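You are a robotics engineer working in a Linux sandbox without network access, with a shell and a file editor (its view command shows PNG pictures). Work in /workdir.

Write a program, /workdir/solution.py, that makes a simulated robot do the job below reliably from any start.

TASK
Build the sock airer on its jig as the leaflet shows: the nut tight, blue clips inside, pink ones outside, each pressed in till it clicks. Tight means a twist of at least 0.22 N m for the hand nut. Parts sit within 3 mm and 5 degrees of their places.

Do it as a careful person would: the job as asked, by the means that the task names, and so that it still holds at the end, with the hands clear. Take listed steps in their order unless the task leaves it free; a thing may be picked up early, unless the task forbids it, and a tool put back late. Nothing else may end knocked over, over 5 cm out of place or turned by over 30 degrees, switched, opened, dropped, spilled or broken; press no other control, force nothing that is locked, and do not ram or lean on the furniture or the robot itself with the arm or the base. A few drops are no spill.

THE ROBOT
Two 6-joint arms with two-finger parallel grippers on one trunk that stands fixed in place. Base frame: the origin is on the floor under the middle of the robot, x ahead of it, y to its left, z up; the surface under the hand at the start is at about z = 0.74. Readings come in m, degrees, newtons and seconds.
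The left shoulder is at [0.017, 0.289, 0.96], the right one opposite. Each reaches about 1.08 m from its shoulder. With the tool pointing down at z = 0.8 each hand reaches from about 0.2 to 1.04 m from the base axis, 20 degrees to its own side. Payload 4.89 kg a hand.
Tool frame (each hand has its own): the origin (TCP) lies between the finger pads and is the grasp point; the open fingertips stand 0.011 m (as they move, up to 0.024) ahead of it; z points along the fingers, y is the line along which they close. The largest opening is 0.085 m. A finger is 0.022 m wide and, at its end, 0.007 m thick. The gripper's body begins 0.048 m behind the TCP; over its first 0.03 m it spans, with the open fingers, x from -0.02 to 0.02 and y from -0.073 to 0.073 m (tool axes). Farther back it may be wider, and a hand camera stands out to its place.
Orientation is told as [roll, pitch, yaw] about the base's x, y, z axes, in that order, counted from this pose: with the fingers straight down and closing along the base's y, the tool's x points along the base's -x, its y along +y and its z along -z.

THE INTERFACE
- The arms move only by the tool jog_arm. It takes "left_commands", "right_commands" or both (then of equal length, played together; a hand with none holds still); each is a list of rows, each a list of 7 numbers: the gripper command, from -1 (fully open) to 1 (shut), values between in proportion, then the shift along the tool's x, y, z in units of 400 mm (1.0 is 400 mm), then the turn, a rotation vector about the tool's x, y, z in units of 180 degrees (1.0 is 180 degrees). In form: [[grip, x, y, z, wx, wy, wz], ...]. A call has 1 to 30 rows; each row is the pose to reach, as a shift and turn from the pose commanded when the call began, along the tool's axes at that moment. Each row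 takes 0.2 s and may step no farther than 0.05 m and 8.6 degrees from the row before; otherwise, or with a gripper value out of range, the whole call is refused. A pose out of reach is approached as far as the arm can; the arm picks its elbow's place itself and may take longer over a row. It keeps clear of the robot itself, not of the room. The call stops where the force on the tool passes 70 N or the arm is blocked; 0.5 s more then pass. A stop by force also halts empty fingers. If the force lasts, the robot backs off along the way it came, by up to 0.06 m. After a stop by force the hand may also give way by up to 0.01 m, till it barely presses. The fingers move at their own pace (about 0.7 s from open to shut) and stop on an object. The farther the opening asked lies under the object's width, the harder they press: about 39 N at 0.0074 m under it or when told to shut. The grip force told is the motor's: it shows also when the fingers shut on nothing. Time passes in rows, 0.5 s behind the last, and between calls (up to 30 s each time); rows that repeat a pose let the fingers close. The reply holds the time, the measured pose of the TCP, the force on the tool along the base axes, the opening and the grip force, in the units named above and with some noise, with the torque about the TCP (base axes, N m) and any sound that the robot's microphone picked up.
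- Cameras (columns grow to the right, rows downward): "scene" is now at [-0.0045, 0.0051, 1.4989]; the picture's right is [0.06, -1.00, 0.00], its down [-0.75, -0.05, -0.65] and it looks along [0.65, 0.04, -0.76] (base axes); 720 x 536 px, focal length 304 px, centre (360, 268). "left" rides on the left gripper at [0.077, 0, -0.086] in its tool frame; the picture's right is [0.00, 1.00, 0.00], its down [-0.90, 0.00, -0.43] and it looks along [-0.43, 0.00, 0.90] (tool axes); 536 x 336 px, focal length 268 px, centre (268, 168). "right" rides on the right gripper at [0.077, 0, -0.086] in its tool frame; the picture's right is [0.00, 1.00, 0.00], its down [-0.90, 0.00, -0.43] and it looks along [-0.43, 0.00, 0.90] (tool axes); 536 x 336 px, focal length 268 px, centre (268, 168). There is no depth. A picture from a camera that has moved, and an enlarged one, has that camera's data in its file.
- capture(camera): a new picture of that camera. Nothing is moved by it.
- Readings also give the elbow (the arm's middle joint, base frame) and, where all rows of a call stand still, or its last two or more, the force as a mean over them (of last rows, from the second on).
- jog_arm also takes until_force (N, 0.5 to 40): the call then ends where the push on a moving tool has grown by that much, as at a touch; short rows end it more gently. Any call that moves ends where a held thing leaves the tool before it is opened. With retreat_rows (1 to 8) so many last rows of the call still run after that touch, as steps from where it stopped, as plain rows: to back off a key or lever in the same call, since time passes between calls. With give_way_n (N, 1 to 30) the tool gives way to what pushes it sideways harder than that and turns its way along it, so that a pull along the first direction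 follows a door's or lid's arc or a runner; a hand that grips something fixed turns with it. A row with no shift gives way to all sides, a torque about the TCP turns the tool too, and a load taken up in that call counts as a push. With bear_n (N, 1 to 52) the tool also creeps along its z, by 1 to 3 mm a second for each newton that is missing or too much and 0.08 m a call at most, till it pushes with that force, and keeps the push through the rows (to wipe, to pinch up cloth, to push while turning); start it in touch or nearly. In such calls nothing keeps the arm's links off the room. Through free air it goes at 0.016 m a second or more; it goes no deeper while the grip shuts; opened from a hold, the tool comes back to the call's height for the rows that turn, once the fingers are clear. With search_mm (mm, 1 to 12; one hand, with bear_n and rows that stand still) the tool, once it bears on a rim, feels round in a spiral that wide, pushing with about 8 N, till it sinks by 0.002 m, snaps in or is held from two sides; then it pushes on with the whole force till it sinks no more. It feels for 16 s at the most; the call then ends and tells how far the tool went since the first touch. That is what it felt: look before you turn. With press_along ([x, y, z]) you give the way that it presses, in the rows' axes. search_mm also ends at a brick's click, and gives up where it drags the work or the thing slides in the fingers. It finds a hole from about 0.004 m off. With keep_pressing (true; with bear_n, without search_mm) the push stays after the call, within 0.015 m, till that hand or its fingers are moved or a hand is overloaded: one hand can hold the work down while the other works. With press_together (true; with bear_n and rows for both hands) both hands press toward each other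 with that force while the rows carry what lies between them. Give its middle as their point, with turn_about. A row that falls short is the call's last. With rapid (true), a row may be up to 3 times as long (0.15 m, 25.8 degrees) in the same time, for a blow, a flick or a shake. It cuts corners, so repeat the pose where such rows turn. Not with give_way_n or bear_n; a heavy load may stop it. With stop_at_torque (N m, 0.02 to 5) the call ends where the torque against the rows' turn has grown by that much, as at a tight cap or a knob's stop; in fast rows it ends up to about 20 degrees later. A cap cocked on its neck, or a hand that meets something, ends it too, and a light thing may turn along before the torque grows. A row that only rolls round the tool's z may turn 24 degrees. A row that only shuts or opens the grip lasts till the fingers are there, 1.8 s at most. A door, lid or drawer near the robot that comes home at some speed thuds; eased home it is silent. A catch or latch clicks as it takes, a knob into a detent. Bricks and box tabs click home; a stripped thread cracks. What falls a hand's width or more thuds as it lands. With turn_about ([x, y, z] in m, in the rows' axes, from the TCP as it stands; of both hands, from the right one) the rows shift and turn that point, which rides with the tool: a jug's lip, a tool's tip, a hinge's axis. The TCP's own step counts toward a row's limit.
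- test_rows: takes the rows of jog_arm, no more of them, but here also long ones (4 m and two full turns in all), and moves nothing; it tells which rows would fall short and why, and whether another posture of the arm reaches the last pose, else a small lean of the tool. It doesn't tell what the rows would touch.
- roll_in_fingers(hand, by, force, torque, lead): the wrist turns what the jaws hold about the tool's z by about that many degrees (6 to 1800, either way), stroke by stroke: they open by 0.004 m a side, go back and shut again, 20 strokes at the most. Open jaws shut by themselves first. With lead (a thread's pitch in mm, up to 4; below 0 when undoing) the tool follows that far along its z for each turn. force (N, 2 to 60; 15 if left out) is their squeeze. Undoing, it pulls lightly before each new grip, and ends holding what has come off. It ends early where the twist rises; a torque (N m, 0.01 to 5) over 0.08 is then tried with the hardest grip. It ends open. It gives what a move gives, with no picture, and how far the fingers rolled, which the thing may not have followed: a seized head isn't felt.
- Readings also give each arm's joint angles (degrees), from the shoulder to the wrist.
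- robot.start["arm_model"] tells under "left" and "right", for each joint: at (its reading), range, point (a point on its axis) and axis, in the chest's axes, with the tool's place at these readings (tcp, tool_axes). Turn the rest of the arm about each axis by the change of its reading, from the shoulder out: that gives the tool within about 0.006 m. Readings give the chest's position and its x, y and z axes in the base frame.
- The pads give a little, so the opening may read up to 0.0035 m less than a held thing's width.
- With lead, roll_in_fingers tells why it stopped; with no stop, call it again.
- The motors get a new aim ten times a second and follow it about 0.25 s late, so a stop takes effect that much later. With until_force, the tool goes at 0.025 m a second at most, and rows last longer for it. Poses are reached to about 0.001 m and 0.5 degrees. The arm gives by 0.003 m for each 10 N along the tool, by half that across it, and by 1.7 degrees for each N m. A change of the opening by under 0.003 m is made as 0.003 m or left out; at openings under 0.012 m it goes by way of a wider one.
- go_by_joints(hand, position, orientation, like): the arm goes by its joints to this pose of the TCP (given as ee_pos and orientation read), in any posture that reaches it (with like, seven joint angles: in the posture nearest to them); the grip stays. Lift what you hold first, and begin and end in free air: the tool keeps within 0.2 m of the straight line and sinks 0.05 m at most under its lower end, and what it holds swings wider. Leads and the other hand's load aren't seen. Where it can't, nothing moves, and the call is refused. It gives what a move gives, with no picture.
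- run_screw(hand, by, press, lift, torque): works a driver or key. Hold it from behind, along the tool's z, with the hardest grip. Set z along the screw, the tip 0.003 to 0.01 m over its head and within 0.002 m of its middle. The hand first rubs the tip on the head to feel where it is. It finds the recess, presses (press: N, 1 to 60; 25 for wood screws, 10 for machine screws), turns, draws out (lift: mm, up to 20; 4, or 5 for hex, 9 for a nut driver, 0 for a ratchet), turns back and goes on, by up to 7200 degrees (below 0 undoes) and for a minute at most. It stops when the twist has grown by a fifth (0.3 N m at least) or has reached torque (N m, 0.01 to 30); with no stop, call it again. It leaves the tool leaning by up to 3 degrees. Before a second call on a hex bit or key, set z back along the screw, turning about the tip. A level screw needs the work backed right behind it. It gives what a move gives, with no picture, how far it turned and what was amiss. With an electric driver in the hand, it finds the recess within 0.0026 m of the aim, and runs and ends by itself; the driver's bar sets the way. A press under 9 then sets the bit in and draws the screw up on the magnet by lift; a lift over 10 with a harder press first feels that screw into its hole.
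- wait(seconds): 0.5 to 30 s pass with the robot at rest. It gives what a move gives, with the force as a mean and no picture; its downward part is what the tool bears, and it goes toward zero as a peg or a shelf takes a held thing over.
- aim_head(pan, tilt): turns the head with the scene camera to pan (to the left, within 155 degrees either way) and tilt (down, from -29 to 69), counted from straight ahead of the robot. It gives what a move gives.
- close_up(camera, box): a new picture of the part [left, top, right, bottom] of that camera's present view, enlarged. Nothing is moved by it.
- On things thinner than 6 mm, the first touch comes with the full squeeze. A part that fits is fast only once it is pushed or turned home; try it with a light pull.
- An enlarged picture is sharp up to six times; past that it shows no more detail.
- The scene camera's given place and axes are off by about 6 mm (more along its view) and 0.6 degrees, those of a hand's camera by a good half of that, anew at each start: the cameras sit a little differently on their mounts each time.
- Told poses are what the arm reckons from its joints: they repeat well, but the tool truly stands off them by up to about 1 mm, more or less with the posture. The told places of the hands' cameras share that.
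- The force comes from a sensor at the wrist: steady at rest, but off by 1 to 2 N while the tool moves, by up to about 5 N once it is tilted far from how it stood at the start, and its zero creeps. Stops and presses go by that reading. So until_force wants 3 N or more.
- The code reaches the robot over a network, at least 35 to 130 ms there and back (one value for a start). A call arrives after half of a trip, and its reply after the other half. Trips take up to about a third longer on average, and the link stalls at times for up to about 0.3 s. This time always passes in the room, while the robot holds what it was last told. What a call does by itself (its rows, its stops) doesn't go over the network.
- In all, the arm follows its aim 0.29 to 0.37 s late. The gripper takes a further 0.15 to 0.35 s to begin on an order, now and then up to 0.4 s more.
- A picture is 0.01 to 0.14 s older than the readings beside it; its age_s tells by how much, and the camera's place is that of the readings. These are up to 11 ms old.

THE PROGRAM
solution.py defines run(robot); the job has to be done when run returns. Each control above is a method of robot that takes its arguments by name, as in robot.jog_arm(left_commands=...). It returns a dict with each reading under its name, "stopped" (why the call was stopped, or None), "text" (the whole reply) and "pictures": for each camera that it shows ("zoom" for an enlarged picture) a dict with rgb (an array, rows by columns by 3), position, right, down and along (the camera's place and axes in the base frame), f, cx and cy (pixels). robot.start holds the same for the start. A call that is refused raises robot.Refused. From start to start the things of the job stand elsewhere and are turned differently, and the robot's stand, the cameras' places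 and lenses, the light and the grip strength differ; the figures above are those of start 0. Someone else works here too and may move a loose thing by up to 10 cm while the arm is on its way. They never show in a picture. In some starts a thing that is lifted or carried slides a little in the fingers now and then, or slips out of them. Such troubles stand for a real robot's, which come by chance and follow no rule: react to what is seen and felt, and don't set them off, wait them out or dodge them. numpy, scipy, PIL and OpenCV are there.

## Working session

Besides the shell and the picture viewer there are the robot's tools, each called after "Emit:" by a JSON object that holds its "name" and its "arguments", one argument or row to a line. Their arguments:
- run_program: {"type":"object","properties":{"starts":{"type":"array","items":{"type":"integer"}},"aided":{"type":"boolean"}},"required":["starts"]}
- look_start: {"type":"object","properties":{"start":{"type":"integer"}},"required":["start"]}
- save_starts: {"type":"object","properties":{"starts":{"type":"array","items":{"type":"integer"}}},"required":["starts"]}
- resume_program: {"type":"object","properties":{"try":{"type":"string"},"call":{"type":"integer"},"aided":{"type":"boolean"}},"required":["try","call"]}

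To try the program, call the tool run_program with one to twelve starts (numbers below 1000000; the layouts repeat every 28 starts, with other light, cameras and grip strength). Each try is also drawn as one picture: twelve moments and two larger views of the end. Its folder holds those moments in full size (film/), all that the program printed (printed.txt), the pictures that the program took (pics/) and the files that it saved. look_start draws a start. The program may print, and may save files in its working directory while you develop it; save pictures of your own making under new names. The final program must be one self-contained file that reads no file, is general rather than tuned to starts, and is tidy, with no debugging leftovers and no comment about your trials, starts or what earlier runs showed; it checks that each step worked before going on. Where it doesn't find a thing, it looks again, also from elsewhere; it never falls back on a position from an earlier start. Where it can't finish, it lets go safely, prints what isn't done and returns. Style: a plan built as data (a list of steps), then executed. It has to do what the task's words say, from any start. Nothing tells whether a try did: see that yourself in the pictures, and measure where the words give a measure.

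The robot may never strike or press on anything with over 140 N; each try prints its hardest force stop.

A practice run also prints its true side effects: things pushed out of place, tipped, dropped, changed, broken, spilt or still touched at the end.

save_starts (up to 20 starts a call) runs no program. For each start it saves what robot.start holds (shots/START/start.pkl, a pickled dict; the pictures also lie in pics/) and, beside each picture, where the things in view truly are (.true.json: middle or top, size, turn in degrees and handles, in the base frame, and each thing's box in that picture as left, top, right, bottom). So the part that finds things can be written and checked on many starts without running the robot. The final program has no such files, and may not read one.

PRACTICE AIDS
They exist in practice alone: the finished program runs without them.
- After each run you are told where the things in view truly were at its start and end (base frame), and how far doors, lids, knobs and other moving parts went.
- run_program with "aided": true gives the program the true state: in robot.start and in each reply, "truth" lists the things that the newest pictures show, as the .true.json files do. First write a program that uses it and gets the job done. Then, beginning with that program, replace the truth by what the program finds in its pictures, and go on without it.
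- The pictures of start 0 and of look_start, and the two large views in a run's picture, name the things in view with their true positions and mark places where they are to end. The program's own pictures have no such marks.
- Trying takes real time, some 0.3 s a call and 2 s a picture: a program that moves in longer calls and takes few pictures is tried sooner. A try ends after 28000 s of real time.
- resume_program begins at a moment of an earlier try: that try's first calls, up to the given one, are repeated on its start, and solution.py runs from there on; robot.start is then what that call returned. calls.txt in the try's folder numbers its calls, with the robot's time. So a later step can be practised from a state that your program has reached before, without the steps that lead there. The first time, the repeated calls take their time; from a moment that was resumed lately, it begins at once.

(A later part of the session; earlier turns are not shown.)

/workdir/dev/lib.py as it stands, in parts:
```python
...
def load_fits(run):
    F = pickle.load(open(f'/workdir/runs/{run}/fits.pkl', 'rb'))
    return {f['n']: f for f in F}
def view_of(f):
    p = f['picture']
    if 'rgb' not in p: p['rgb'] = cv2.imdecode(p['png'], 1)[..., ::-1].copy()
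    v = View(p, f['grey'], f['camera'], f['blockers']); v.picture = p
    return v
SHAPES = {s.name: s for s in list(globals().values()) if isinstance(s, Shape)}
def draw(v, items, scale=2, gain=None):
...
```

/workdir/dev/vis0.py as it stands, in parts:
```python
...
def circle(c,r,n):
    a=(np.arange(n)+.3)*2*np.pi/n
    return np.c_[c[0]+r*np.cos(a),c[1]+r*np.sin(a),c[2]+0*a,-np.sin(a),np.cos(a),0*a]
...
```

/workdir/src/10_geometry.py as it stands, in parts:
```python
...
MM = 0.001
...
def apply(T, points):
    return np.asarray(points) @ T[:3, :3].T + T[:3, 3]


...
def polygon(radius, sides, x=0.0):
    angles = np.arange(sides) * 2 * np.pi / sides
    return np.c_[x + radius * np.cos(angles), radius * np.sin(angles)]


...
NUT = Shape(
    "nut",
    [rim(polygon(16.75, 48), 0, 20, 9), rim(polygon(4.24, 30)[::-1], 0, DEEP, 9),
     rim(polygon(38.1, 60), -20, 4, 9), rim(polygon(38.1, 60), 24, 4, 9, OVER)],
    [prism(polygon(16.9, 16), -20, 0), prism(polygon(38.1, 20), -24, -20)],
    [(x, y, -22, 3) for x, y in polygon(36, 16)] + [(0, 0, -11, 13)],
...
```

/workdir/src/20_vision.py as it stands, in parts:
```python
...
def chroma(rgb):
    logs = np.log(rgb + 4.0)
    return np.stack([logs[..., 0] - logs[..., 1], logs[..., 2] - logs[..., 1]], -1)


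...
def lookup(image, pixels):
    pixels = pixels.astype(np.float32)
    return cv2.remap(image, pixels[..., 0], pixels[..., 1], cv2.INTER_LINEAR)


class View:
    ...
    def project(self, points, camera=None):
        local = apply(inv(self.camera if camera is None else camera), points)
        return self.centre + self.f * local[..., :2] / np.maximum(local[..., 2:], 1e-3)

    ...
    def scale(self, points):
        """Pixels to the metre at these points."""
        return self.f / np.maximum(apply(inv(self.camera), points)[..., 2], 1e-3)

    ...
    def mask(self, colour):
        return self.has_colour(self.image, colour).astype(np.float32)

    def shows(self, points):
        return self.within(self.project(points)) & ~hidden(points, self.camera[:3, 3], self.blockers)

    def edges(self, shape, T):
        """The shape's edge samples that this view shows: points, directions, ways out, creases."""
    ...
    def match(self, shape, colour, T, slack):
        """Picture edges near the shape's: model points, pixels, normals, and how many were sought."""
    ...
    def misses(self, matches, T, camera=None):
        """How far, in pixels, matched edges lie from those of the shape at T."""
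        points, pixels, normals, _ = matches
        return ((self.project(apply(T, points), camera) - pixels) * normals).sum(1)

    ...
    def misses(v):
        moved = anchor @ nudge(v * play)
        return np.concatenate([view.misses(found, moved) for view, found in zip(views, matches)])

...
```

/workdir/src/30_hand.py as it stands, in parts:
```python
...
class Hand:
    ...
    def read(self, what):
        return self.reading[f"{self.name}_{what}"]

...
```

```bash
cd /workdir && python dev/sum.py 024 | cut -c1-170; cat dev/lib.py dev/show.py dev/ed.py dev/resume.sh
```

```text
024_start4 last: 917 pink 5 | grip 37 | snaps 19 26 26 26 19 26 26 19 26 26 | survey 1.83 1.00 0.47 | REAL 2023 s, cpu 323 s
     62 arm 1 found  [676.9 155.3 752.3 | -0.22 -0.06 13.55] seen 1.00
     62 arm 1: 2p 1l
     165 start the nut found  [762.5 27.5 764.4 | -0.00 -0.05 -27.39] seen 0.85
     165 start the nut !! the nut is not made out on the stud
     165 start the nut: 2p 1l
     200 tighten the nut !! the nut is not made out on the stud
     239 blue 1: 1p 2l
     368 pink 3 !! the pink clip is not in its hole
     368 pink 3 PUT_ASIDE pink
     368 pink 3: 1p 8l
     442 pink 3 !! the pink clip is not in its hole
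     442 pink 3 PUT_ASIDE pink
     442 pink 3: 1p 4l
     482 pink 3 !! the pink clip is not in its hole
     482 pink 3 PUT_ASIDE pink
     482 pink 3: 1p 2l
     540 pink 5 staged
     540 pink 5 found  [665.4 -274.8 809.7 | -0.05 -0.12 35.36] seen 0.79
     540 pink 5 staged
     540 pink 5 found  [665.4 -274.9 809.7 | 0.32 0.34 -146.06] seen 0.88
     540 pink 5 staged
     540 pink 5 found  [665.4 -275.0 809.8 | 0.53 -0.75 36.94] seen 0.86
     540 pink 5 staged
     540 pink 5 found  [665.2 -274.9 809.6 | 0.15 0.59 -145.62] seen 0.90
     540 pink 5 staged
     540 pink 5 found  [665.3 -275.0 809.9 | -0.20 -0.55 34.63] seen 0.87
     540 pink 5 staged
     540 pink 5 found  [665.7 -274.9 810.0 | 0.51 0.22 -147.41] seen 0.78
     540 pink 5 staged
     540 pink 5 found  [665.3 -275.1 809.8 | -0.28 -0.54 33.85] seen 0.89
     540 pink 5 staged
     540 pink 5 !! no hand can take the pink clip to its place
     540 pink 5: 8p 0l
     657 pink 5 found  [665.6 -275.0 809.7 | -0.20 -0.06 34.98] seen 0.82
     657 pink 5 staged
     657 pink 5 found  [665.4 -275.2 810.1 | -0.31 -0.50 33.48] seen 0.85
     657 pink 5 staged
     657 pink 5 found  [665.6 -274.9 809.6 | 0.07 -0.16 37.10] seen 0.78
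     657 pink 5 staged
     657 pink 5 found  [665.3 -275.0 810.0 | 0.13 0.52 -145.55] seen 0.88
     657 pink 5 staged
     657 pink 5 found  [665.3 -275.0 809.9 | -0.27 -0.54 34.32] seen 0.87
     657 pink 5 staged
     657 pink 5 found  [665.5 -275.0 810.0 | -0.39 0.27 -144.73] seen 0.77
     657 pink 5 staged
     657 pink 5 found  [665.4 -275.1 809.8 | 0.05 -0.62 35.29] seen 0.87
     657 pink 5 staged
     657 pink 5 found  [665.5 -275.1 809.9 | -0.07 -0.13 33.66] seen 0.78
     657 pink 5 staged
     657 pink 5 !! no hand can take the pink clip to its place
     657 pink 5: 8p 0l
     787 pink 5 found  [665.4 -275.1 809.9 | -0.34 -0.32 34.04] seen 0.77
     787 pink 5 staged
     787 pink 5 found  [665.4 -275.0 810.0 | -0.16 -0.55 34.02] seen 0.82
     787 pink 5 staged
     787 pink 5 found  [665.2 -275.0 809.9 | -0.18 -0.57 34.10] seen 0.89
     787 pink 5 staged
     787 pink 5 found  [665.4 -275.0 810.0 | 0.17 0.15 -146.24] seen 0.79
     787 pink 5 staged
     787 pink 5 found  [665.3 -274.9 810.0 | 0.09 -0.65 34.58] seen 0.84
     787 pink 5 staged
     787 pink 5 found  [665.3 -274.9 809.8 | 0.25 0.53 -146.81] seen 0.85
     787 pink 5 staged
     787 pink 5 found  [665.5 -275.0 809.9 | 0.14 -0.58 34.10] seen 0.87
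     787 pink 5 staged
     787 pink 5 found  [665.3 -275.0 810.0 | -0.12 -0.56 35.58] seen 0.87
     787 pink 5 staged
     787 pink 5 !! no hand can take the pink clip to its place
     787 pink 5: 8p 0l
     917 pink 5 found  [665.4 -274.9 809.7 | 0.17 0.51 -145.97] seen 0.90
     917 pink 5 staged
     917 pink 5 found  [665.2 -275.1 810.0 | 0.04 0.75 -145.55] seen 0.86
     917 pink 5 staged
     917 pink 5 found  [665.4 -275.0 809.6 | 0.23 0.51 -146.92] seen 0.88
     917 pink 5 staged
     917 pink 5 found  [665.3 -274.9 809.7 | -0.09 -0.63 33.94] seen 0.87
     917 pink 5 staged
     917 pink 5 found  [665.5 -274.8 809.9 | -0.49 -0.09 34.44] seen 0.76
     917 pink 5 staged
     917 pink 5 found  [665.3 -274.7 809.8 | -0.36 -0.39 33.38] seen 0.86
     917 pink 5 staged
     917 pink 5 found  [665.2 -275.0 809.8 | -0.04 -0.67 35.67] seen 0.84
     917 pink 5 staged
     917 pink 5 found  [665.3 -275.1 810.0 | -0.24 -0.80 33.09] seen 0.85
     917 pink 5 staged
     917 pink 5 !! no hand can take the pink clip to its place
024_start5 last: 360 blue 6 | grip 29 | snaps 19 19 26 19 19 | survey 1.51 -0.08 | REAL 886 s, cpu 69 s
     139 arm 6 DRAG -> True [
     139 arm 6 found  [776.3 197.4 751.6 | -0.69 0.08 -3.51] seen 0.95
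     139 arm 6 staged
     139 arm 6: 2p 1l
     186 start the nut staged
     186 start the nut !! the yellow nut is not made out in the fingers
     186 start the nut PUT_ASIDE yell
     186 start the nut !! the yellow nut is not made out in the fingers
     205 start the nut found  [559.5 161.0 764.1 | -0.06 -0.11 -25.41] seen 0.92
     205 start the nut !! the yellow nut is not made out in the fingers
     205 start the nut PUT_ASIDE yell
     270 blue 1: 1p 2l
     354 blue 6 DRAG -> False 
     354 blue 6 !! no hand can take the blue clip to its place
     356 blue 6 DRAG -> False 
     356 blue 6 !! no hand can take the blue clip to its place
     358 blue 6 DRAG -> False 
     358 blue 6 !! no hand can take the blue clip to its place
     360 blue 6 DRAG -> False 
     360 blue 6 !! no hand can take the blue clip to its place
024_start7 last: 772 pink 5 | grip 44 | snaps 19 19 26 26 19 19 26 19 19 19 | survey 1.22 0.36 | REAL 1662 s, cpu 269 s
     60 arm 1 found  [693.6 444.4 751.5 | -0.42 0.04 76.89] seen 0.98
     60 arm 1: 2p 1l
     152 arm 6 staged
     152 arm 6 !! the green arm did not come up
     177 arm 6 found  [641.7 162.2 751.9 | 0.46 0.04 -3.78] seen 0.95
     208 start the nut staged
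     208 start the nut !! the yellow nut is not made out in the fingers
     208 start the nut PUT_ASIDE yell
     208 start the nut !! the yellow nut is not made out in the fingers
     228 start the nut found  [637.8 168.6 737.9 | 178.29 -46.50 117.42] seen 0.21
     228 start the nut found  [618.4 171.7 759.8 | -99.36 43.01 35.10] seen 0.16
     228 start the nut found  [624.5 167.8 743.8 | -139.37 34.79 6.24] seen 0.16
     228 start the nut found  [667.4 164.2 752.1 | 30.67 36.55 52.99] seen 0.19
     228 start the nut found  [640.0 160.8 763.9 | -0.06 0.00 -17.08] seen 0.87
     501 pink 5 !! stopped in row 10 (right hand): the held thing left the tool
     513 pink 5 found  [783.0 -208.2 746.2 | 111.49 1.52 165.11] seen 0.94
     513 pink 5 staged
     513 pink 5 staged
     513 pink 5 found  [640.5 159.1 745.5 | 91.12 -3.81 179.51] seen 0.76
     513 pink 5 staged
     513 pink 5 found  [640.0 159.0 745.8 | 89.51 -6.64 -179.50] seen 0.74
     513 pink 5 staged
     513 pink 5 found  [640.4 159.0 745.5 | 89.95 -2.63 179.73] seen 0.78
     513 pink 5 staged
     513 pink 5 found  [640.5 159.0 745.5 | 91.09 -2.98 179.46] seen 0.79
     513 pink 5 staged
     513 pink 5 found  [640.6 159.1 745.5 | -89.95 2.69 -0.35] seen 0.76
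     513 pink 5 staged
     513 pink 5 found  [640.4 159.1 745.3 | -91.26 3.95 -0.44] seen 0.81
     513 pink 5 staged
     513 pink 5 !! no hand can take the pink clip to its place
     513 pink 5: 8p 0l
     642 pink 5 found  [640.6 159.2 745.4 | -89.98 3.04 -0.29] seen 0.80
     642 pink 5 staged
     642 pink 5 found  [640.5 159.1 745.7 | 90.00 -3.14 179.69] seen 0.80
     642 pink 5 staged
     642 pink 5 found  [640.5 159.2 745.7 | -90.18 2.52 -0.27] seen 0.81
     642 pink 5 staged
     642 pink 5 found  [640.4 159.0 745.8 | -90.04 2.92 -0.27] seen 0.80
     642 pink 5 staged
     642 pink 5 found  [640.5 159.1 745.8 | -90.05 2.69 -0.35] seen 0.85
     642 pink 5 staged
     642 pink 5 found  [640.5 159.1 745.5 | -90.89 3.64 -0.52] seen 0.76
     642 pink 5 staged
     642 pink 5 found  [640.5 159.1 745.5 | -90.89 4.19 -0.45] seen 0.79
     642 pink 5 staged
     642 pink 5 found  [640.5 159.2 745.4 | -90.02 2.81 -0.34] seen 0.81
     642 pink 5 staged
     642 pink 5 !! no hand can take the pink clip to its place
     642 pink 5: 8p 0l
     772 pink 5 found  [640.0 159.1 745.8 | -89.41 4.69 0.27] seen 0.79
     772 pink 5 staged
     772 pink 5 found  [640.6 159.1 745.7 | 90.65 -3.12 179.47] seen 0.79
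     772 pink 5 staged
     772 pink 5 found  [640.4 159.2 745.4 | 89.93 -2.33 179.69] seen 0.78
     772 pink 5 staged
     772 pink 5 found  [639.6 159.0 746.3 | 89.17 -8.93 -178.95] seen 0.68
     772 pink 5 staged
     772 pink 5 found  [640.5 159.1 745.6 | 90.48 -2.97 179.59] seen 0.82
     772 pink 5 staged
     772 pink 5 found  [639.6 159.0 745.9 | 89.67 -7.93 -179.05] seen 0.66
     772 pink 5 staged
     772 pink 5 found  [640.4 159.1 745.6 | -90.24 2.88 -0.26] seen 0.77
     772 pink 5 staged
     772 pink 5 found  [640.4 159.1 745.3 | 90.58 -3.98 179.55] seen 0.79
     772 pink 5 staged
     772 pink 5 !! no hand can take the pink clip to its place
024_start9 last: 245 start the nut | grip 33 | snaps  | survey  | REAL 589 s, cpu 144 s
     137 arm 6 DRAG -> True [
     137 arm 6 found  [960.5 -97.6 752.7 | -0.14 0.09 -32.72] seen 0.98
     172 start the nut staged
     172 start the nut heard: thud 
     172 start the nut !! stopped in row 10 (left hand): the held thing left the tool
     172 start the nut: 2p 0l
     198 start the nut found  [564.8 138.1 754.3 | 30.03 -29.78 -38.46] seen 0.21
     198 start the nut found  [590.0 142.6 720.0 | -179.88 -0.41 87.38] seen 0.89
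     198 start the nut DRAG -> False 
     198 start the nut !! no hand can take the yellow nut to its place
     243 start the nut DRAG -> False 
     243 start the nut !! no hand can take the yellow nut to its place
     245 start the nut DRAG -> False 
     245 start the nut !! no hand can take the yellow nut to its place
024_start11 last: 228 start the nut | grip 39 | snaps  | survey  | REAL 537 s, cpu 126 s
     141 arm 6 DRAG -> True [
     141 arm 6 found  [726.1 139.3 751.9 | -0.20 0.04 -14.00] seen 0.96
     177 start the nut staged
     177 start the nut !! the yellow nut is not made out in the fingers
     177 start the nut PUT_ASIDE yell
     177 start the nut !! the yellow nut is not made out in the fingers
     195 start the nut found  [480.3 39.5 764.5 | -0.09 -0.06 -64.50] seen 0.78
     195 start the nut found  [480.2 39.4 720.4 | -179.93 -0.24 -23.16] seen 0.88
     195 start the nut DRAG -> False 
     195 start the nut !! no hand can take the yellow nut to its place
     226 start the nut DRAG -> False 
     226 start the nut !! no hand can take the yellow nut to its place
     228 start the nut DRAG -> False 
     228 start the nut !! no hand can take the yellow nut to its place
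024_start12 last: 256 start the nut | grip 35 | snaps  | survey  | REAL 501 s, cpu 52 s
     152 start the nut DRAG -> True [
     152 start the nut found  [994.2 -56.1 764.6 | 23.75 -10.01 129.53] seen 0.37
     152 start the nut found  [994.3 -55.8 763.7 | -0.03 -0.08 129.59] seen 1.00
     152 start the nut staged
     152 start the nut !! the yellow nut is not made out in the fingers
     152 start the nut PUT_ASIDE yell
     152 start the nut: 2p 0l
     219 start the nut !! the yellow nut is not made out in the fingers
     219 start the nut PUT_ASIDE yell
     237 start the nut !! the yellow nut is not made out in the fingers
     237 start the nut PUT_ASIDE yell
     256 start the nut !! the yellow nut is not made out in the fingers
     256 start the nut PUT_ASIDE yell
024_start15 last: 365 start the nut | grip 35 | snaps  | survey  | REAL 682 s, cpu 103 s
     77 arm 2 !! stopped in row 1 (left hand): the held thing left the tool
     87 arm 2 found  [615.1 307.4 752.0 | 0.19 -0.10 2.09] seen 0.95
     164 arm 6 staged
     164 arm 6: 2p 1l
     196 start the nut staged
     196 start the nut !! the yellow nut is not made out in the fingers
     196 start the nut PUT_ASIDE yell
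     196 start the nut !! the yellow nut is not made out in the fingers
     196 start the nut: 2p 0l
     229 start the nut found  [499.0 263.4 761.0 | 67.41 -2.63 -130.45] seen 0.18
     229 start the nut found  [519.9 240.1 764.2 | -0.02 -0.05 95.89] seen 0.83
     229 start the nut !! the yellow nut is not made out in the fingers
     229 start the nut PUT_ASIDE yell
     229 start the nut !! the yellow nut is not made out in the fingers
     270 start the nut found  [520.0 239.7 764.3 | 9.59 -29.47 13.41] seen 0.28
     270 start the nut found  [506.0 263.4 754.6 | -47.22 -18.66 11.41] seen 0.23
     270 start the nut found  [492.1 249.6 758.6 | 56.47 25.33 -131.18] seen 0.21
     270 start the nut found  [519.9 245.7 740.3 | 167.12 -26.41 116.81] seen 0.23
     270 start the nut found  [520.1 239.7 764.2 | -0.06 -0.05 107.10] seen 0.86
     270 start the nut !! the yellow nut is not made out in the fingers
     270 start the nut PUT_ASIDE yell
     270 start the nut !! the yellow nut is not made out in the fingers
     365 start the nut found  [480.1 280.1 764.1 | 0.06 -0.05 113.24] seen 0.87
     365 start the nut !! the yellow nut is not made out in the fingers
     365 start the nut PUT_ASIDE yell
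     365 start the nut !! the yellow nut is not made out in the fingers
024_start18 last: 483 square up the airer again | grip 34 | snaps 19 26 19 19 26 26 19 19 26 19 19 19 | survey 2.15 0.56 0.51 0.51 | REAL 1073 s, cpu 80 s
     157 start the nut staged
     157 start the nut found  [1049.5 96.1 764.5 | -0.01 0.05 -127.63] seen 1.00
     157 start the nut staged
     157 start the nut found  [1049.3 95.6 764.4 | 0.10 0.09 -89.41] seen 0.99
     157 start the nut staged
     157 start the nut found  [1049.6 96.2 764.3 | -0.01 0.10 -126.13] seen 1.00
     157 start the nut staged
     157 start the nut: 5p 1l
     470 square up the airer again !! an arm is not made out on the jig
     475 square up the airer again !! an arm is not made out on the jig
     479 square up the airer again !! an arm is not made out on the jig
     483 square up the airer again !! an arm is not made out on the jig
# offline access to the program's pieces
import glob, json, pickle, cv2, numpy as np
np.set_printoptions(suppress=True, precision=3, linewidth=200)
exec(compile(''.join(open(f).read() for f in sorted(glob.glob('/workdir/src/*.py'))), 'src', 'exec'))
def load_pic(path):
    path = path.replace('.png', '').replace('.json', '')
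    j = json.load(open(path + '.json'))
    j['rgb'] = cv2.imread(path + '.png')[..., ::-1].copy()
    return j
def fmt(T):
    return '[%.1f %.1f %.1f | %.2f %.2f %.2f]' % (*(T[:3, 3] * 1000), *Rotation.from_matrix(T[:3, :3]).as_euler('xyz', degrees=True))
def load_fits(run):
    F = pickle.load(open(f'/workdir/runs/{run}/fits.pkl', 'rb'))
    return {f['n']: f for f in F}
def view_of(f):
    p = f['picture']
    if 'rgb' not in p: p['rgb'] = cv2.imdecode(p['png'], 1)[..., ::-1].copy()
    v = View(p, f['grey'], f['camera'], f['blockers']); v.picture = p
    return v
SHAPES = {s.name: s for s in list(globals().values()) if isinstance(s, Shape)}
def draw(v, items, scale=2, gain=None):
    rgb = v.picture['rgb']
    gain = gain or min(3, 200 / np.percentile(rgb, 97))
    im = cv2.resize((rgb[..., ::-1] * gain).clip(0, 255).astype(np.uint8), None, fx=scale, fy=scale, interpolation=cv2.INTER_CUBIC)
    for shape, T, col in items:
        pts = v.edges(shape, T)[0]
        if len(pts):
            for u in (v.project(apply(T, pts)) + 0.5) * scale - 0.5:
                cv2.circle(im, tuple(np.round(u * 8).astype(int)), 6, col, -1, cv2.LINE_AA, 3)
    return im
import io, zlib, types
def load_bench(run, call):
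    cls = dict(Grasp=Grasp, Bench=Bench, Hand=Hand, Part=Part, View=View, **{'S' + n: s for n, s in SHAPES.items()})
    class U(pickle.Unpickler):
        def persistent_load(self, k):
            return None if k == 'robot' else np.zeros(k[1], np.float32) if isinstance(k, tuple) else cls[k]
    return U(io.BytesIO(zlib.decompress(pickle.load(open(f'/workdir/runs/{run}/checkpoints.pkl', 'rb'))[call][1]))).load()
import sys
exec(open('/workdir/dev/lib.py').read())
# show.py run scale cols n...
F=load_fits(sys.argv[1]); sc=float(sys.argv[2]); cols=int(sys.argv[3]); ims=[]
for n in sys.argv[4:]:
    f=F[int(n.rstrip('r'))]; s=SHAPES[f['shape']]
    im=draw(view_of(f),[] if n.endswith('r') else [(s,f['T'],(255,0,255)),(s,f['R'],(0,255,255))],sc); cv2.putText(im,n,(4,16),0,0.6,(0,0,255),2); ims.append(im)
while len(ims)%cols: ims.append(ims[0]*0)
cv2.imwrite('/workdir/tmp/a.png',np.vstack([np.hstack(ims[k:k+cols]) for k in range(0,len(ims),cols)]))
def sub(path, old, new, n=1):
    path = '/workdir/' + path
    s = open(path).read(); assert s.count(old) == n, (path, old, s.count(old)); open(path, 'w').write(s.replace(old, new))
def between(path, a, b, new):
    path = '/workdir/' + path
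    s = open(path).read(); assert s.count(a) == 1, (a, s.count(a)); i = s.index(a); j = len(s) if b is None else s.index(b, i + 1)
    open(path, 'w').write(s[:i] + new + s[j:])
G, V, H, B, P, K, S = ['src/' + n for n in ('10_geometry.py', '20_vision.py', '30_hand.py', '40_bench.py', '50_parts.py', '60_handling.py', '70_steps.py')]
#!/bin/sh
# resume.sh run call try-file
cd /workdir && dev/build.sh $3 && python - <<EOF
import pickle,base64
c=pickle.load(open('runs/$1/checkpoints.pkl','rb'))[$2]
open('solution.py','a').write('\nCKPT_CALL=$2\nCKPT_LABEL=%r\nCKPT=%r\n'%(c[0],base64.b64encode(c[1])))
print(c[0])
EOF
```

```bash
cd /workdir && for s in 4 5 7 11 12 15 18; do echo == $s; grep -E "fit [0-9]+ nut" runs/024_start$s/log.txt | awk '{print $2":"$(NF-4)"/"$(NF-2)}' | tr '\n' ' ' | cut -c1-700; echo; done
```

```text
== 4
17:1.00/100 18:1.00/100 93:0.48/128 94:0.48/128 95:0.85/113 96:0.85/111 97:0.85/113 98:0.85/112 99:0.85/132 100:0.93/84 101:0.93/84 102:0.92/113 103:0.92/113 105:0.46/130 106:0.22/139 107:0.91/116 

== 5
17:1.00/105 18:1.00/105 104:0.74/121 105:0.74/121 106:0.61/116 107:0.61/116 108:0.35/105 109:0.41/116 110:0.62/115 111:0.29/111 112:0.16/103 113:0.64/116 114:0.65/116 115:0.33/105 116:0.40/116 117:0.64/115 118:0.38/106 119:0.21/101 120:0.92/116 121:0.92/126 122:0.92/112 123:0.92/110 124:0.92/127 125:0.84/123 126:0.85/121 127:0.72/103 128:0.71/103 129:0.40/105 130:0.55/100 131:0.71/103 132:0.72/103 133:0.19/118 134:0.82/120 135:0.82/120 136:0.78/121 137:0.78/121 138:0.80/122 139:0.80/122 140:0.73/107 141:0.73/107 142:0.39/104 143:0.57/100 144:0.73/107 145:0.73/107 146:0.23/117 148:0.90/122 149:0.50/118 

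== 7
20:1.00/107 21:1.00/107 103:0.94/141 104:0.95/141 105:0.26/129 106:0.27/129 107:0.11/102 108:0.08/126 109:0.35/132 110:0.35/131 111:0.10/100 112:0.26/129 113:0.26/129 114:0.13/96 115:0.10/124 116:0.34/132 117:0.34/132 118:0.12/102 119:0.21/85 120:0.21/88 121:0.21/36 122:0.21/66 123:0.21/82 124:0.16/136 125:0.16/132 126:0.16/88 127:0.16/88 128:0.16/131 129:0.16/86 130:0.16/91 131:0.16/49 132:0.16/57 133:0.16/96 134:0.19/111 135:0.19/131 136:0.19/126 137:0.19/126 138:0.19/124 139:0.87/113 140:0.87/126 141:0.87/112 142:0.87/109 143:0.87/127 144:0.79/117 145:0.79/117 146:0.79/101 147:0.79/101 149:0.88/118 150:0.90/113 

== 11
20:0.99/106 21:0.99/106 87:0.91/118 88:0.91/118 89:0.66/110 90:0.65/110 91:0.27/102 92:0.43/107 93:0.65/110 94:0.34/112 95:0.36/105 96:0.69/110 97:0.69/110 98:0.26/96 99:0.40/109 100:0.69/110 101:0.34/112 102:0.37/107 103:0.78/113 104:0.78/113 105:0.78/111 106:0.78/111 107:0.78/124 108:0.31/122 109:0.28/125 110:0.88/44 111:0.88/58 112:0.88/37 113:0.88/38 114:0.88/43 

== 12
17:1.00/101 18:1.00/101 90:0.37/130 91:0.37/125 92:0.37/122 93:0.37/111 94:0.37/111 95:1.00/112 96:1.00/112 97:1.00/110 98:1.00/112 99:1.00/122 100:0.91/117 101:0.91/117 102:0.85/112 103:0.85/112 104:0.96/118 105:0.96/118 106:0.80/127 107:0.80/127 108:0.15/110 109:0.10/98 110:0.32/106 111:0.32/106 112:0.20/95 113:0.21/111 114:0.12/114 115:0.78/121 116:0.78/121 117:0.74/126 118:0.75/126 119:0.73/126 120:0.73/126 121:0.14/110 122:0.12/95 123:0.34/104 124:0.30/104 125:0.14/99 126:0.20/103 127:0.12/129 128:0.75/121 129:0.75/121 130:0.29/89 131:0.55/116 132:0.76/121 133:0.75/121 134:0.23/123 135:0.80/125 136:0.80/125 137:0.74/127 138:0.74/127 139:0.11/96 140:0.07/96 141:0.30/102 142:0.30/103 143:

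== 15
17:1.00/104 18:1.00/104 107:0.86/135 108:0.87/135 109:0.92/119 110:0.92/119 111:0.92/135 112:0.92/135 113:0.90/121 114:0.90/121 115:0.44/103 116:0.44/103 117:0.37/105 118:0.18/94 119:0.43/104 120:0.35/111 121:0.27/114 122:0.43/118 123:0.43/118 124:0.28/109 125:0.18/103 126:0.16/103 127:0.26/119 128:0.21/120 129:0.18/130 130:0.18/124 131:0.18/134 132:0.18/134 133:0.18/113 134:0.83/116 135:0.83/132 136:0.83/111 137:0.83/110 138:0.83/115 139:0.89/122 140:0.89/122 141:0.30/105 142:0.30/105 143:0.35/106 144:0.21/92 145:0.31/105 146:0.27/109 147:0.31/114 148:0.41/119 149:0.41/119 150:0.25/101 151:0.15/98 152:0.41/119 153:0.25/122 154:0.23/120 155:0.28/111 156:0.28/112 157:0.28/112 158:0.28/126 159

== 18
17:0.99/107 18:0.99/107 88:0.52/143 89:0.56/143 90:1.00/114 91:1.00/111 92:1.00/114 93:1.00/114 94:1.00/110 95:0.40/143 96:0.34/143 97:0.99/112 98:0.99/111 99:0.99/117 100:0.99/112 101:0.99/110 102:0.52/143 103:0.52/143 104:1.00/114 105:1.00/112 106:1.00/112 107:1.00/112 108:1.00/111 109:0.88/116 110:0.88/116 111:0.83/112 112:0.84/112 113:0.88/118 114:0.88/118 115:0.89/127 116:0.89/126 117:0.95/110 118:0.95/110 120:0.88/126 121:0.87/127 
```

```bash
cd /workdir && cat > dev/showm.py <<'EOF'
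import sys
exec(open('/workdir/dev/lib.py').read())
# showm.py scale cols run:n,n,... run:n...
sc=float(sys.argv[1]); cols=int(sys.argv[2]); ims=[]
for a in sys.argv[3:]:
    run,ns=a.split(':'); F=load_fits(run.replace('s','_start'))
    for n in ns.split(','):
        f=F[int(n.rstrip('r'))]; s=SHAPES[f['shape']]
        im=draw(view_of(f),[] if n.endswith('r') else [(s,f['T'],(255,0,255)),(s,f['R'],(0,0,255))],sc); cv2.putText(im,'%s %s %.2f'%(run,n,f['seen']),(4,16),0,0.6,(0,0,255),2); ims.append(im)
while len(ims)%cols: ims.append(ims[0]*0)
cv2.imwrite('/workdir/tmp/a.png',np.vstack([np.hstack(ims[k:k+cols]) for k in range(0,len(ims),cols)]))
EOF
python dev/showm.py 1.1 3 024s4:93,105,106 024s5:106 024s7:105 024s11:89 024s12:106 024s15:115 024s18:88
```

```text
(no output)
```

View /workdir/tmp/a.png

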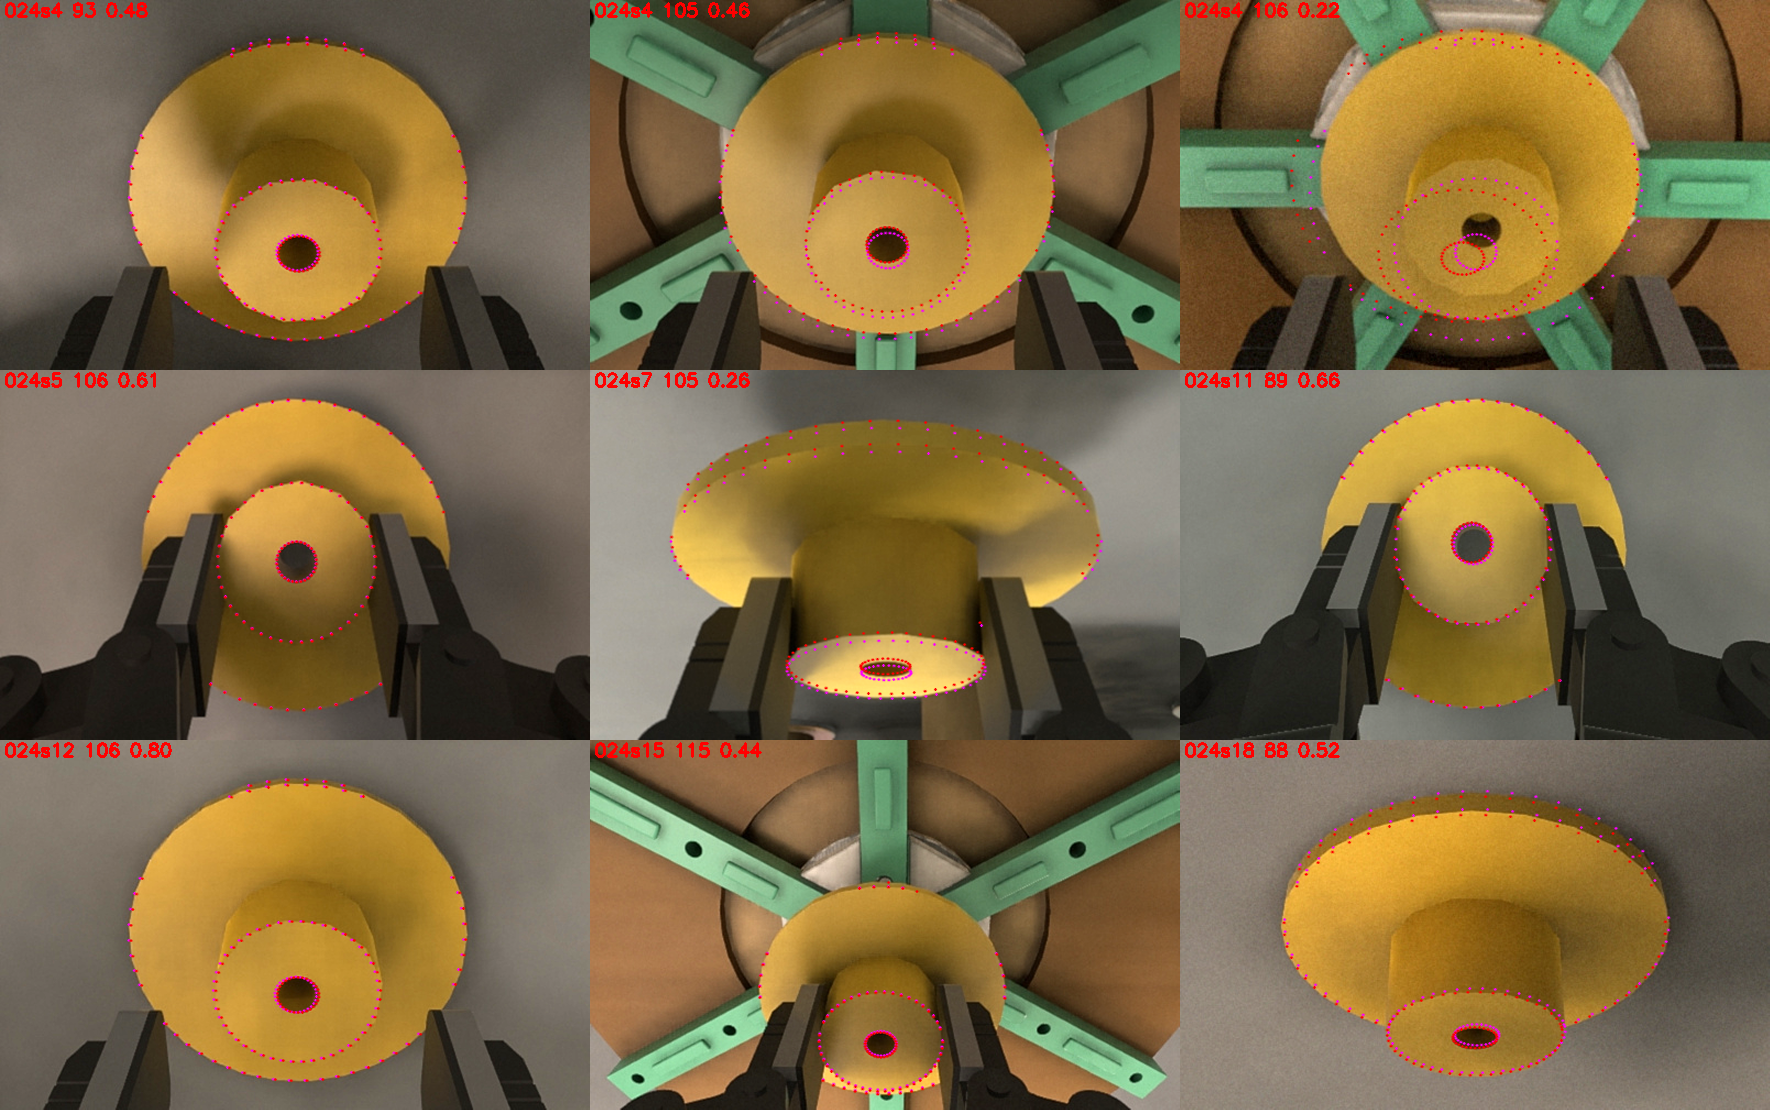

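```bash
cd /workdir && cat > tmp/t1.py <<'EOF'
exec(open('/workdir/dev/lib.py').read())
ims=[]
for run,n in [('024_start4',93),('024_start4',105),('024_start5',106),('024_start7',105),('024_start11',89),('024_start12',106),('024_start15',115),('024_start18',88),('024_start12',110)]:
    f=load_fits(run)[n]; v=view_of(f); T=f['R']
    im=draw(v,[],1.1)
    m=v.mask('yellow'); im[cv2.resize(m,im.shape[1::-1])<0.5]//=2
    pts=v.edges(NUT,T)[0]
    for u in v.project(apply(T,pts))*1.1: cv2.circle(im,tuple(u.astype(int)),2,(255,0,0),-1)
    M=v.match(NUT,'yellow',T,0.25*MM); d=v.misses(M,T)
    sc=v.scale(T[:3,3])
    for u,e in zip(M[1]*1.1,d): cv2.circle(im,tuple(u.astype(int)),2,(0,255,0) if abs(e)<max(1.2,0.25*MM*sc) else (0,0,255),-1)
    cv2.putText(im,'%s %d %.2f px/mm %.1f'%(run,n,f['seen'],sc/1000),(4,16),0,0.6,(0,0,255),2)
    ims.append(im)
    t=(chroma(v.image)-v.grey)
    ring=apply(T,np.c_[polygon(0.03,12),np.full(12,-0.02)]); ok=v.shows(ring)
    print(run,n,v.grey,[tuple(np.round(x,2)) for x in lookup(t,v.project(ring[ok])[None])[0].tolist()][:6])
cv2.imwrite('/workdir/tmp/a.png',np.vstack([np.hstack(ims[k:k+3]) for k in range(0,9,3)]))
EOF
python tmp/t1.py | sed 's/np.float64//g'
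```

```text
024_start4 93 [ 0.062 -0.079] [((0.2), (-1.08)), ((0.18), (-0.47)), ((0.16), (-0.44)), ((0.21), (-0.61)), ((0.25), (-1.36)), ((0.2), (-0.72))]
024_start4 105 [ 0.062 -0.079] [((0.21), (-0.82)), ((0.21), (-0.82)), ((0.2), (-0.69)), ((0.2), (-0.68)), ((0.17), (-0.56)), ((0.15), (-0.46))]
024_start5 106 [ 0.083 -0.057] [((0.22), (-0.91)), ((0.21), (-0.88)), ((0.2), (-0.81)), ((0.19), (-0.71)), ((0.19), (-1.13)), ((0.18), (-1.05))]
024_start7 105 [ 0.01  -0.058] [((0.17), (-0.47)), ((0.17), (-0.5)), ((0.22), (-1.02)), ((0.2), (-1.14)), ((0.21), (-0.96)), ((0.19), (-0.66))]
024_start11 89 [-0.007 -0.06 ] [((0.2), (-0.86)), ((0.23), (-1.25)), ((0.2), (-1.07)), ((0.23), (-0.99)), ((0.21), (-0.95)), ((0.21), (-0.9))]
024_start12 106 [ 0.068 -0.089] [((0.21), (-0.96)), ((0.22), (-1.06)), ((0.21), (-0.83)), ((0.2), (-0.73)), ((0.2), (-0.67)), ((0.21), (-0.78))]
024_start15 115 [ 0.059 -0.071] [((0.21), (-0.93)), ((0.22), (-0.87)), ((0.21), (-0.81)), ((0.19), (-0.7)), ((0.16), (-0.41)), ((0.2), (-0.68))]
024_start18 88 [ 0.076 -0.091] [((0.19), (-0.85)), ((0.2), (-0.9)), ((0.22), (-0.98)), ((0.24), (-1.18)), ((0.21), (-1.0)), ((0.22), (-0.92))]
024_start12 110 [ 0.068 -0.089] [((0.21), (-1.05)), ((0.21), (-1.05)), ((0.21), (-0.98)), ((0.2), (-0.68)), ((0.29), (-0.53)), ((0.3), (-0.52))]
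```

View /workdir/tmp/a.png

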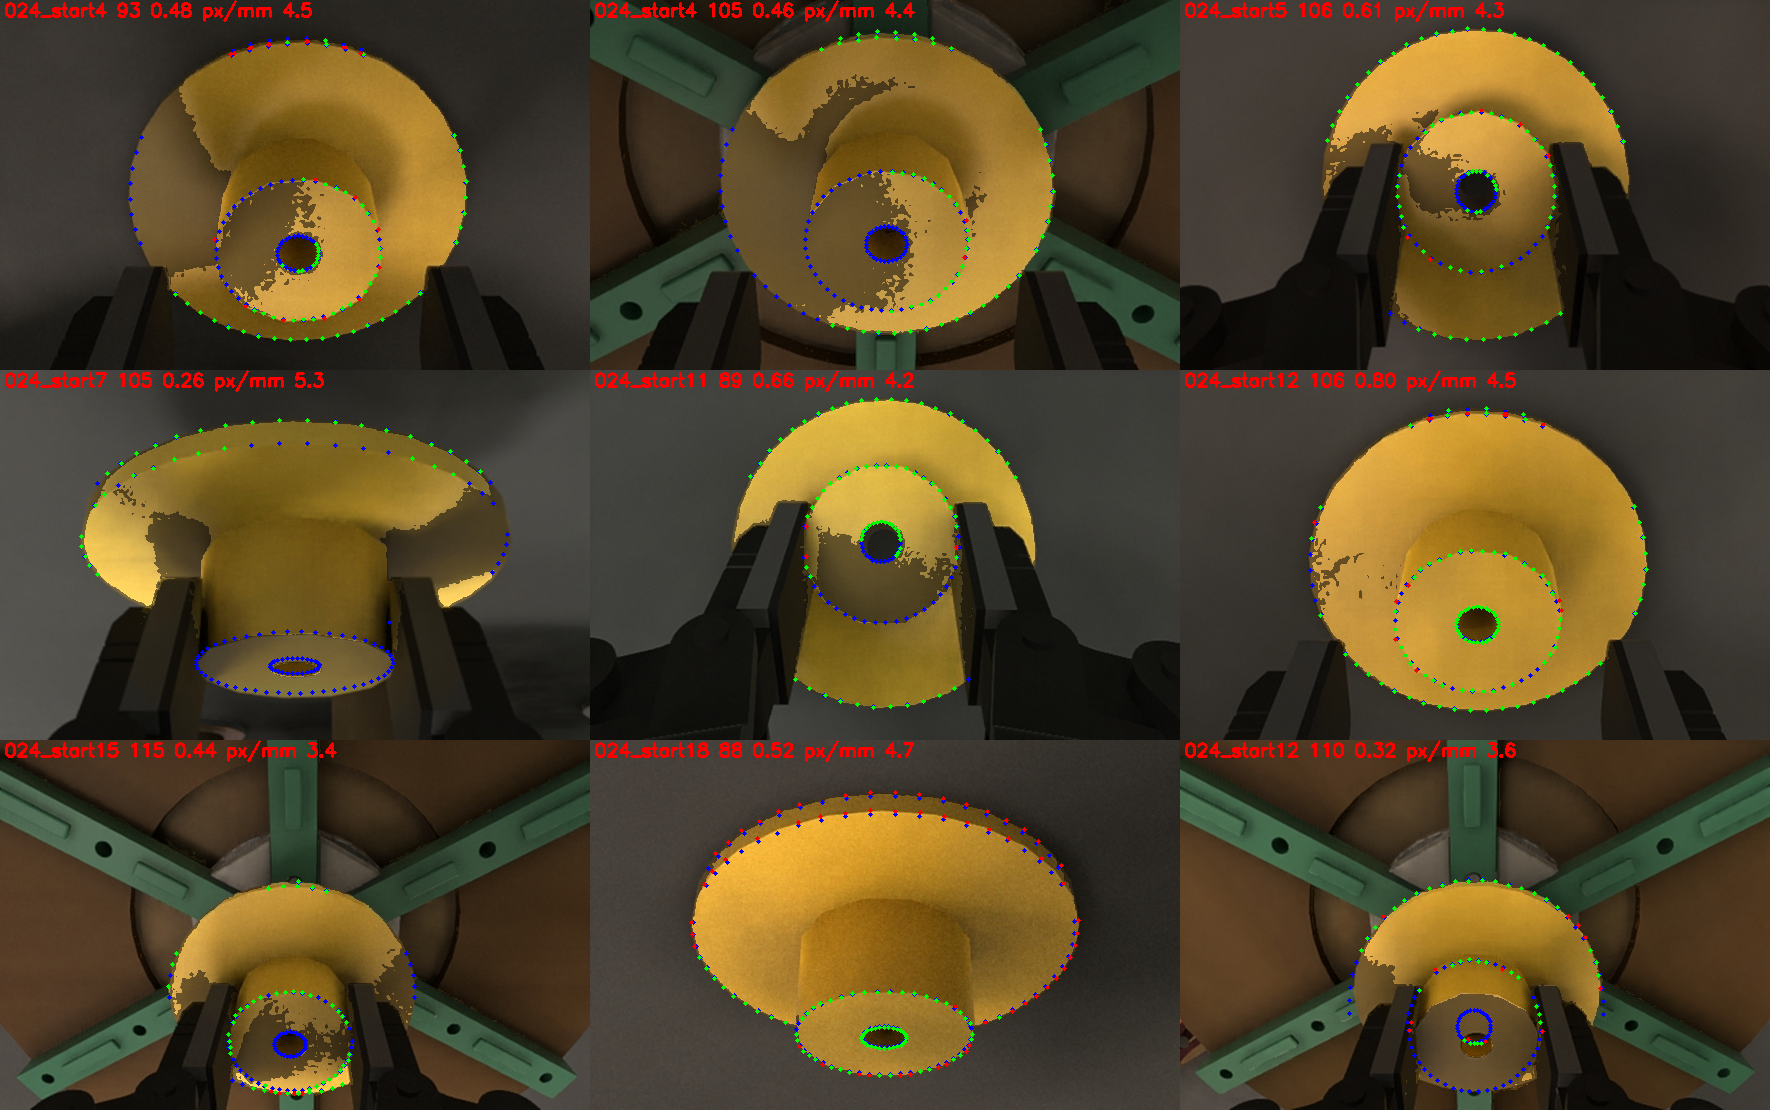

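```bash
cd /workdir && awk '/CHECKPOINT 368/,/CHECKPOINT 442/' runs/024_start4/log.txt | grep -v -E "settle|LOOKOUT" | cut -c1-190 | head -60
```

```text
CHECKPOINT 368 fit pink clip 3
CHOOSE_GRASP -> None
CHOOSE_GRASP -> cost 4 right pink clip at [719.1 -351.1 809.1 | -0.00 -0.00 34.41] tool [719.1 -351.1 812.6 | -0.00 -0.00 34.41] hold [-0.0 0.0 3.5 | 0.00 0.00 0.00] rolls 40 62 spare 0.252 
    t931.7 r 15  [0.718, -0.35, 0.8465] [0.0, -0.2, 34.1] F [-0.3, 1.0, 1.8] w 0.0236 0.1 
  fit 179 clip pink [719.9 -350.9 809.1 | 0.00 -0.00 33.62] seen 0.99 of 140 f 1049
  fit 180 clip pink [719.9 -350.9 809.1 | 0.00 -0.00 34.03] seen 0.91 of 140 f 1049
    t936.0 r 12 {'until_force': 5} [0.7199, -0.3513, 0.8128] [0.3, 0.2, 34.1] F [-0.4, 0.7, 1.8] w 0.0236 0.1 
    t937.8 r 2  [0.7199, -0.3513, 0.8128] [0.3, 0.2, 34.1] F [-0.9, 0.4, 1.7] w 0.012 37.2 
    t939.3 r 4 {'until_force': 15} [0.7199, -0.3514, 0.8279] [0.3, 0.2, 34.1] F [-0.2, 1.0, 1.4] w 0.012 36.4 
PICK -> [-0.3 0.0 3.7 | 0.00 0.00 0.00] key [-0.26  0.   66.7 ]
    t945.6 r 26  [0.6237, 0.0316, 0.9222] [0.4, 0.0, 90.5] F [-0.3, 0.9, 1.6] w 0.012 37.2 
  fit 181 clip None [623.6 31.9 918.5 | 0.36 -0.02 90.50] seen 0.69 of 140 f 576
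  fit 182 clip None [623.6 32.7 917.5 | 0.46 0.36 90.50] seen 0.78 of 140 f 576
MEASURE_HOLD -> [-1.1 0.0 4.7 | -0.06 0.36 -0.00] key [-0.66  0.1  67.69]
  fit 183 arm green [624.7 -19.2 829.1 | -0.00 -0.00 90.63] seen 1.00 of 50 f 576
LINE_UP -> in seat frame [0.7 0.3 12.2 | 0.07 0.46 -0.13] key err [ 0.22  0.34 12.21]
    t953.0 r 30 {'until_force': 7} [0.6239, 0.0317, 0.8891] [0.0, 0.1, 90.5] F [-0.5, 0.7, 2.5] w 0.012 37.0 stopped in row 22 (right hand): touch
ENGAGE -> [0.9 0.3 0.3 | 0.07 0.46 -0.13]
    t955.9 r 21 {'until_force': 19} [0.6241, 0.032, 0.8891] [0.0, 0.1, 90.5] F [-0.3, 1.0, 2.9] w 0.012 36.8 stopped in row 12 (right hand): touch
    t959.5 r 21 {'until_force': 26} [0.6244, 0.0322, 0.889] [0.0, 0.1, 90.5] F [-1.2, 0.8, 3.8] w 0.012 36.8 stopped in row 15 (right hand): touch
    t962.9 r 13 {'until_force': 4} [0.6187, 0.0318, 0.8889] [-0.2, 0.1, 90.5] F [0.9, 0.8, 3.8] w 0.012 37.0 
    t963.8 r 1  [0.6226, 0.0319, 0.8888] [0.2, 0.1, 90.5] F [-1.8, 0.9, 4.7] w 0.012 37.2 
TROUBLE the pink clip is not in its hole
PUT_ASIDE pink clip
    t972.3 r 26  [0.652, -0.3434, 0.8475] [-0.3, -0.3, 34.8] F [0.0, 0.8, 1.7] w 0.012 36.6 
  fit 184 clip None [652.9 -342.7 842.8 | -0.45 0.06 34.80] seen 0.80 of 140 f 606
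  fit 185 clip None [653.3 -342.4 841.9 | -0.39 0.18 34.80] seen 0.84 of 140 f 606
MEASURE_HOLD -> [-1.1 0.1 4.7 | 0.15 0.36 -0.00] key [-0.72 -0.05 67.7 ]
  fit 186 board wood [707.2 -333.2 754.1 | -0.00 -0.00 34.41] seen 1.00 of 59 f 606
LINE_UP -> in seat frame [-0.2 -0.8 11.7 | 0.65 -0.14 -0.11] key err [ 0.   -0.12 11.72]
    t978.2 r 30 {'until_force': 4} [0.6508, -0.3454, 0.8205] [0.9, -0.5, 34.3] F [-0.4, 0.7, 1.8] w 0.012 36.6 stopped in row 10 (right hand): touch
    t981.4 r 12 {'until_force': 4} [0.6467, -0.3401, 0.821] [0.8, -0.5, 34.3] F [-0.1, 0.6, 1.7] w 0.012 36.3 
    t982.3 r 1  [0.6509, -0.345, 0.8203] [1.0, -0.5, 34.3] F [-0.8, 2.4, 2.5] w 0.012 37.1 
    t983.9 r 4  [0.6511, -0.3455, 0.8474] [0.8, -0.5, 34.3] F [-0.1, 1.1, 1.2] w 0.012 36.8 
    t985.2 r 2  [0.6506, -0.3444, 0.846] [0.4, -0.6, 34.3] F [-0.2, 0.9, 1.1] w 0.012 36.6 
  fit 187 clip None [650.6 -344.1 842.6 | -0.02 -0.39 34.30] seen 0.76 of 140 f 610
  fit 188 clip None [652.3 -343.1 840.2 | 0.35 0.39 34.30] seen 0.95 of 140 f 610
MEASURE_HOLD -> [-2.1 0.1 5.9 | 0.05 0.99 0.00] key [-0.97  0.08 68.86]
  fit 189 board wood [707.3 -333.0 754.1 | -0.00 0.00 34.63] seen 1.00 of 59 f 610
LINE_UP -> in seat frame [0.1 0.7 12.2 | -0.35 0.29 0.16] key err [-0.2   0.35 12.16]
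    t989.7 r 30 {'until_force': 4} [0.6499, -0.3443, 0.8203] [-0.3, -0.7, 34.8] F [0.5, 1.0, 1.9] w 0.012 36.6 stopped in row 14 (right hand): touch
    t993.1 r 13 {'until_force': 4} [0.6462, -0.3398, 0.8208] [-0.4, -0.7, 34.8] F [0.7, 0.4, 3.7] w 0.012 37.2 
    t994.0 r 1  [0.6494, -0.3438, 0.82] [-0.2, -0.7, 34.8] F [-0.2, 1.4, 2.3] w 0.012 36.3 
    t995.6 r 4  [0.6494, -0.3436, 0.8479] [-0.3, -0.7, 34.8] F [-0.1, 1.1, 1.2] w 0.012 37.4 
    t996.9 r 2  [0.6506, -0.3447, 0.8469] [0.1, -1.0, 34.8] F [-0.3, 1.2, 1.5] w 0.012 37.0 
  fit 190 clip None [653.5 -342.6 843.7 | 0.14 0.00 34.80] seen 0.70 of 140 f 598
  fit 191 clip None [652.8 -343.1 840.5 | 0.08 0.33 34.80] seen 0.98 of 140 f 598
MEASURE_HOLD -> [-2.6 0.0 6.4 | 0.02 1.33 0.00] key [-1.13  0.01 69.42]
  fit 192 board wood [706.4 -333.1 754.1 | -0.00 -0.00 34.26] seen 1.00 of 60 f 598
LINE_UP -> in seat frame [0.3 -0.6 12.0 | 0.48 0.03 0.05] key err [ 0.3  -0.06 12.03]
    t1003.2 r 30 {'until_force': 4} [0.6493, -0.3446, 0.8203] [0.5, -1.3, 34.3] F [-0.1, 1.5, 2.3] w 0.012 36.5 stopped in row 13 (right hand): touch
    t1006.6 r 13 {'until_force': 4} [0.6469, -0.3399, 0.821] [0.4, -1.3, 34.3] F [0.9, 0.3, 4.4] w 0.012 37.2 
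    t1007.5 r 1  [0.6489, -0.344, 0.8196] [0.5, -1.3, 34.3] F [0.7, 2.0, 1.9] w 0.012 37.2 
    t1009.1 r 4  [0.6486, -0.3444, 0.8487] [0.5, -1.2, 34.3] F [0.2, 0.7, 1.3] w 0.012 36.6 
    t1010.3 r 2  [0.6478, -0.3454, 0.8468] [0.5, -1.3, 34.3] F [0.7, 1.6, 1.3] w 0.012 36.2 
  fit 193 clip None [650.8 -343.3 843.6 | 0.56 0.04 34.31] seen 0.70 of 140 f 606
  fit 194 clip None [650.1 -343.7 840.2 | 0.48 0.11 34.31] seen 0.96 of 140 f 606
MEASURE_HOLD -> [-2.7 0.1 6.7 | 0.02 1.41 0.01] key [-1.17  0.04 69.64]
  fit 195 board wood [706.1 -332.9 754.1 | -0.00 -0.00 34.08] seen 1.00 of 61 f 606
LINE_UP -> in seat frame [-0.1 -0.1 11.8 | 0.28 0.11 0.12] key err [-0.25  0.19 11.8 ]
```

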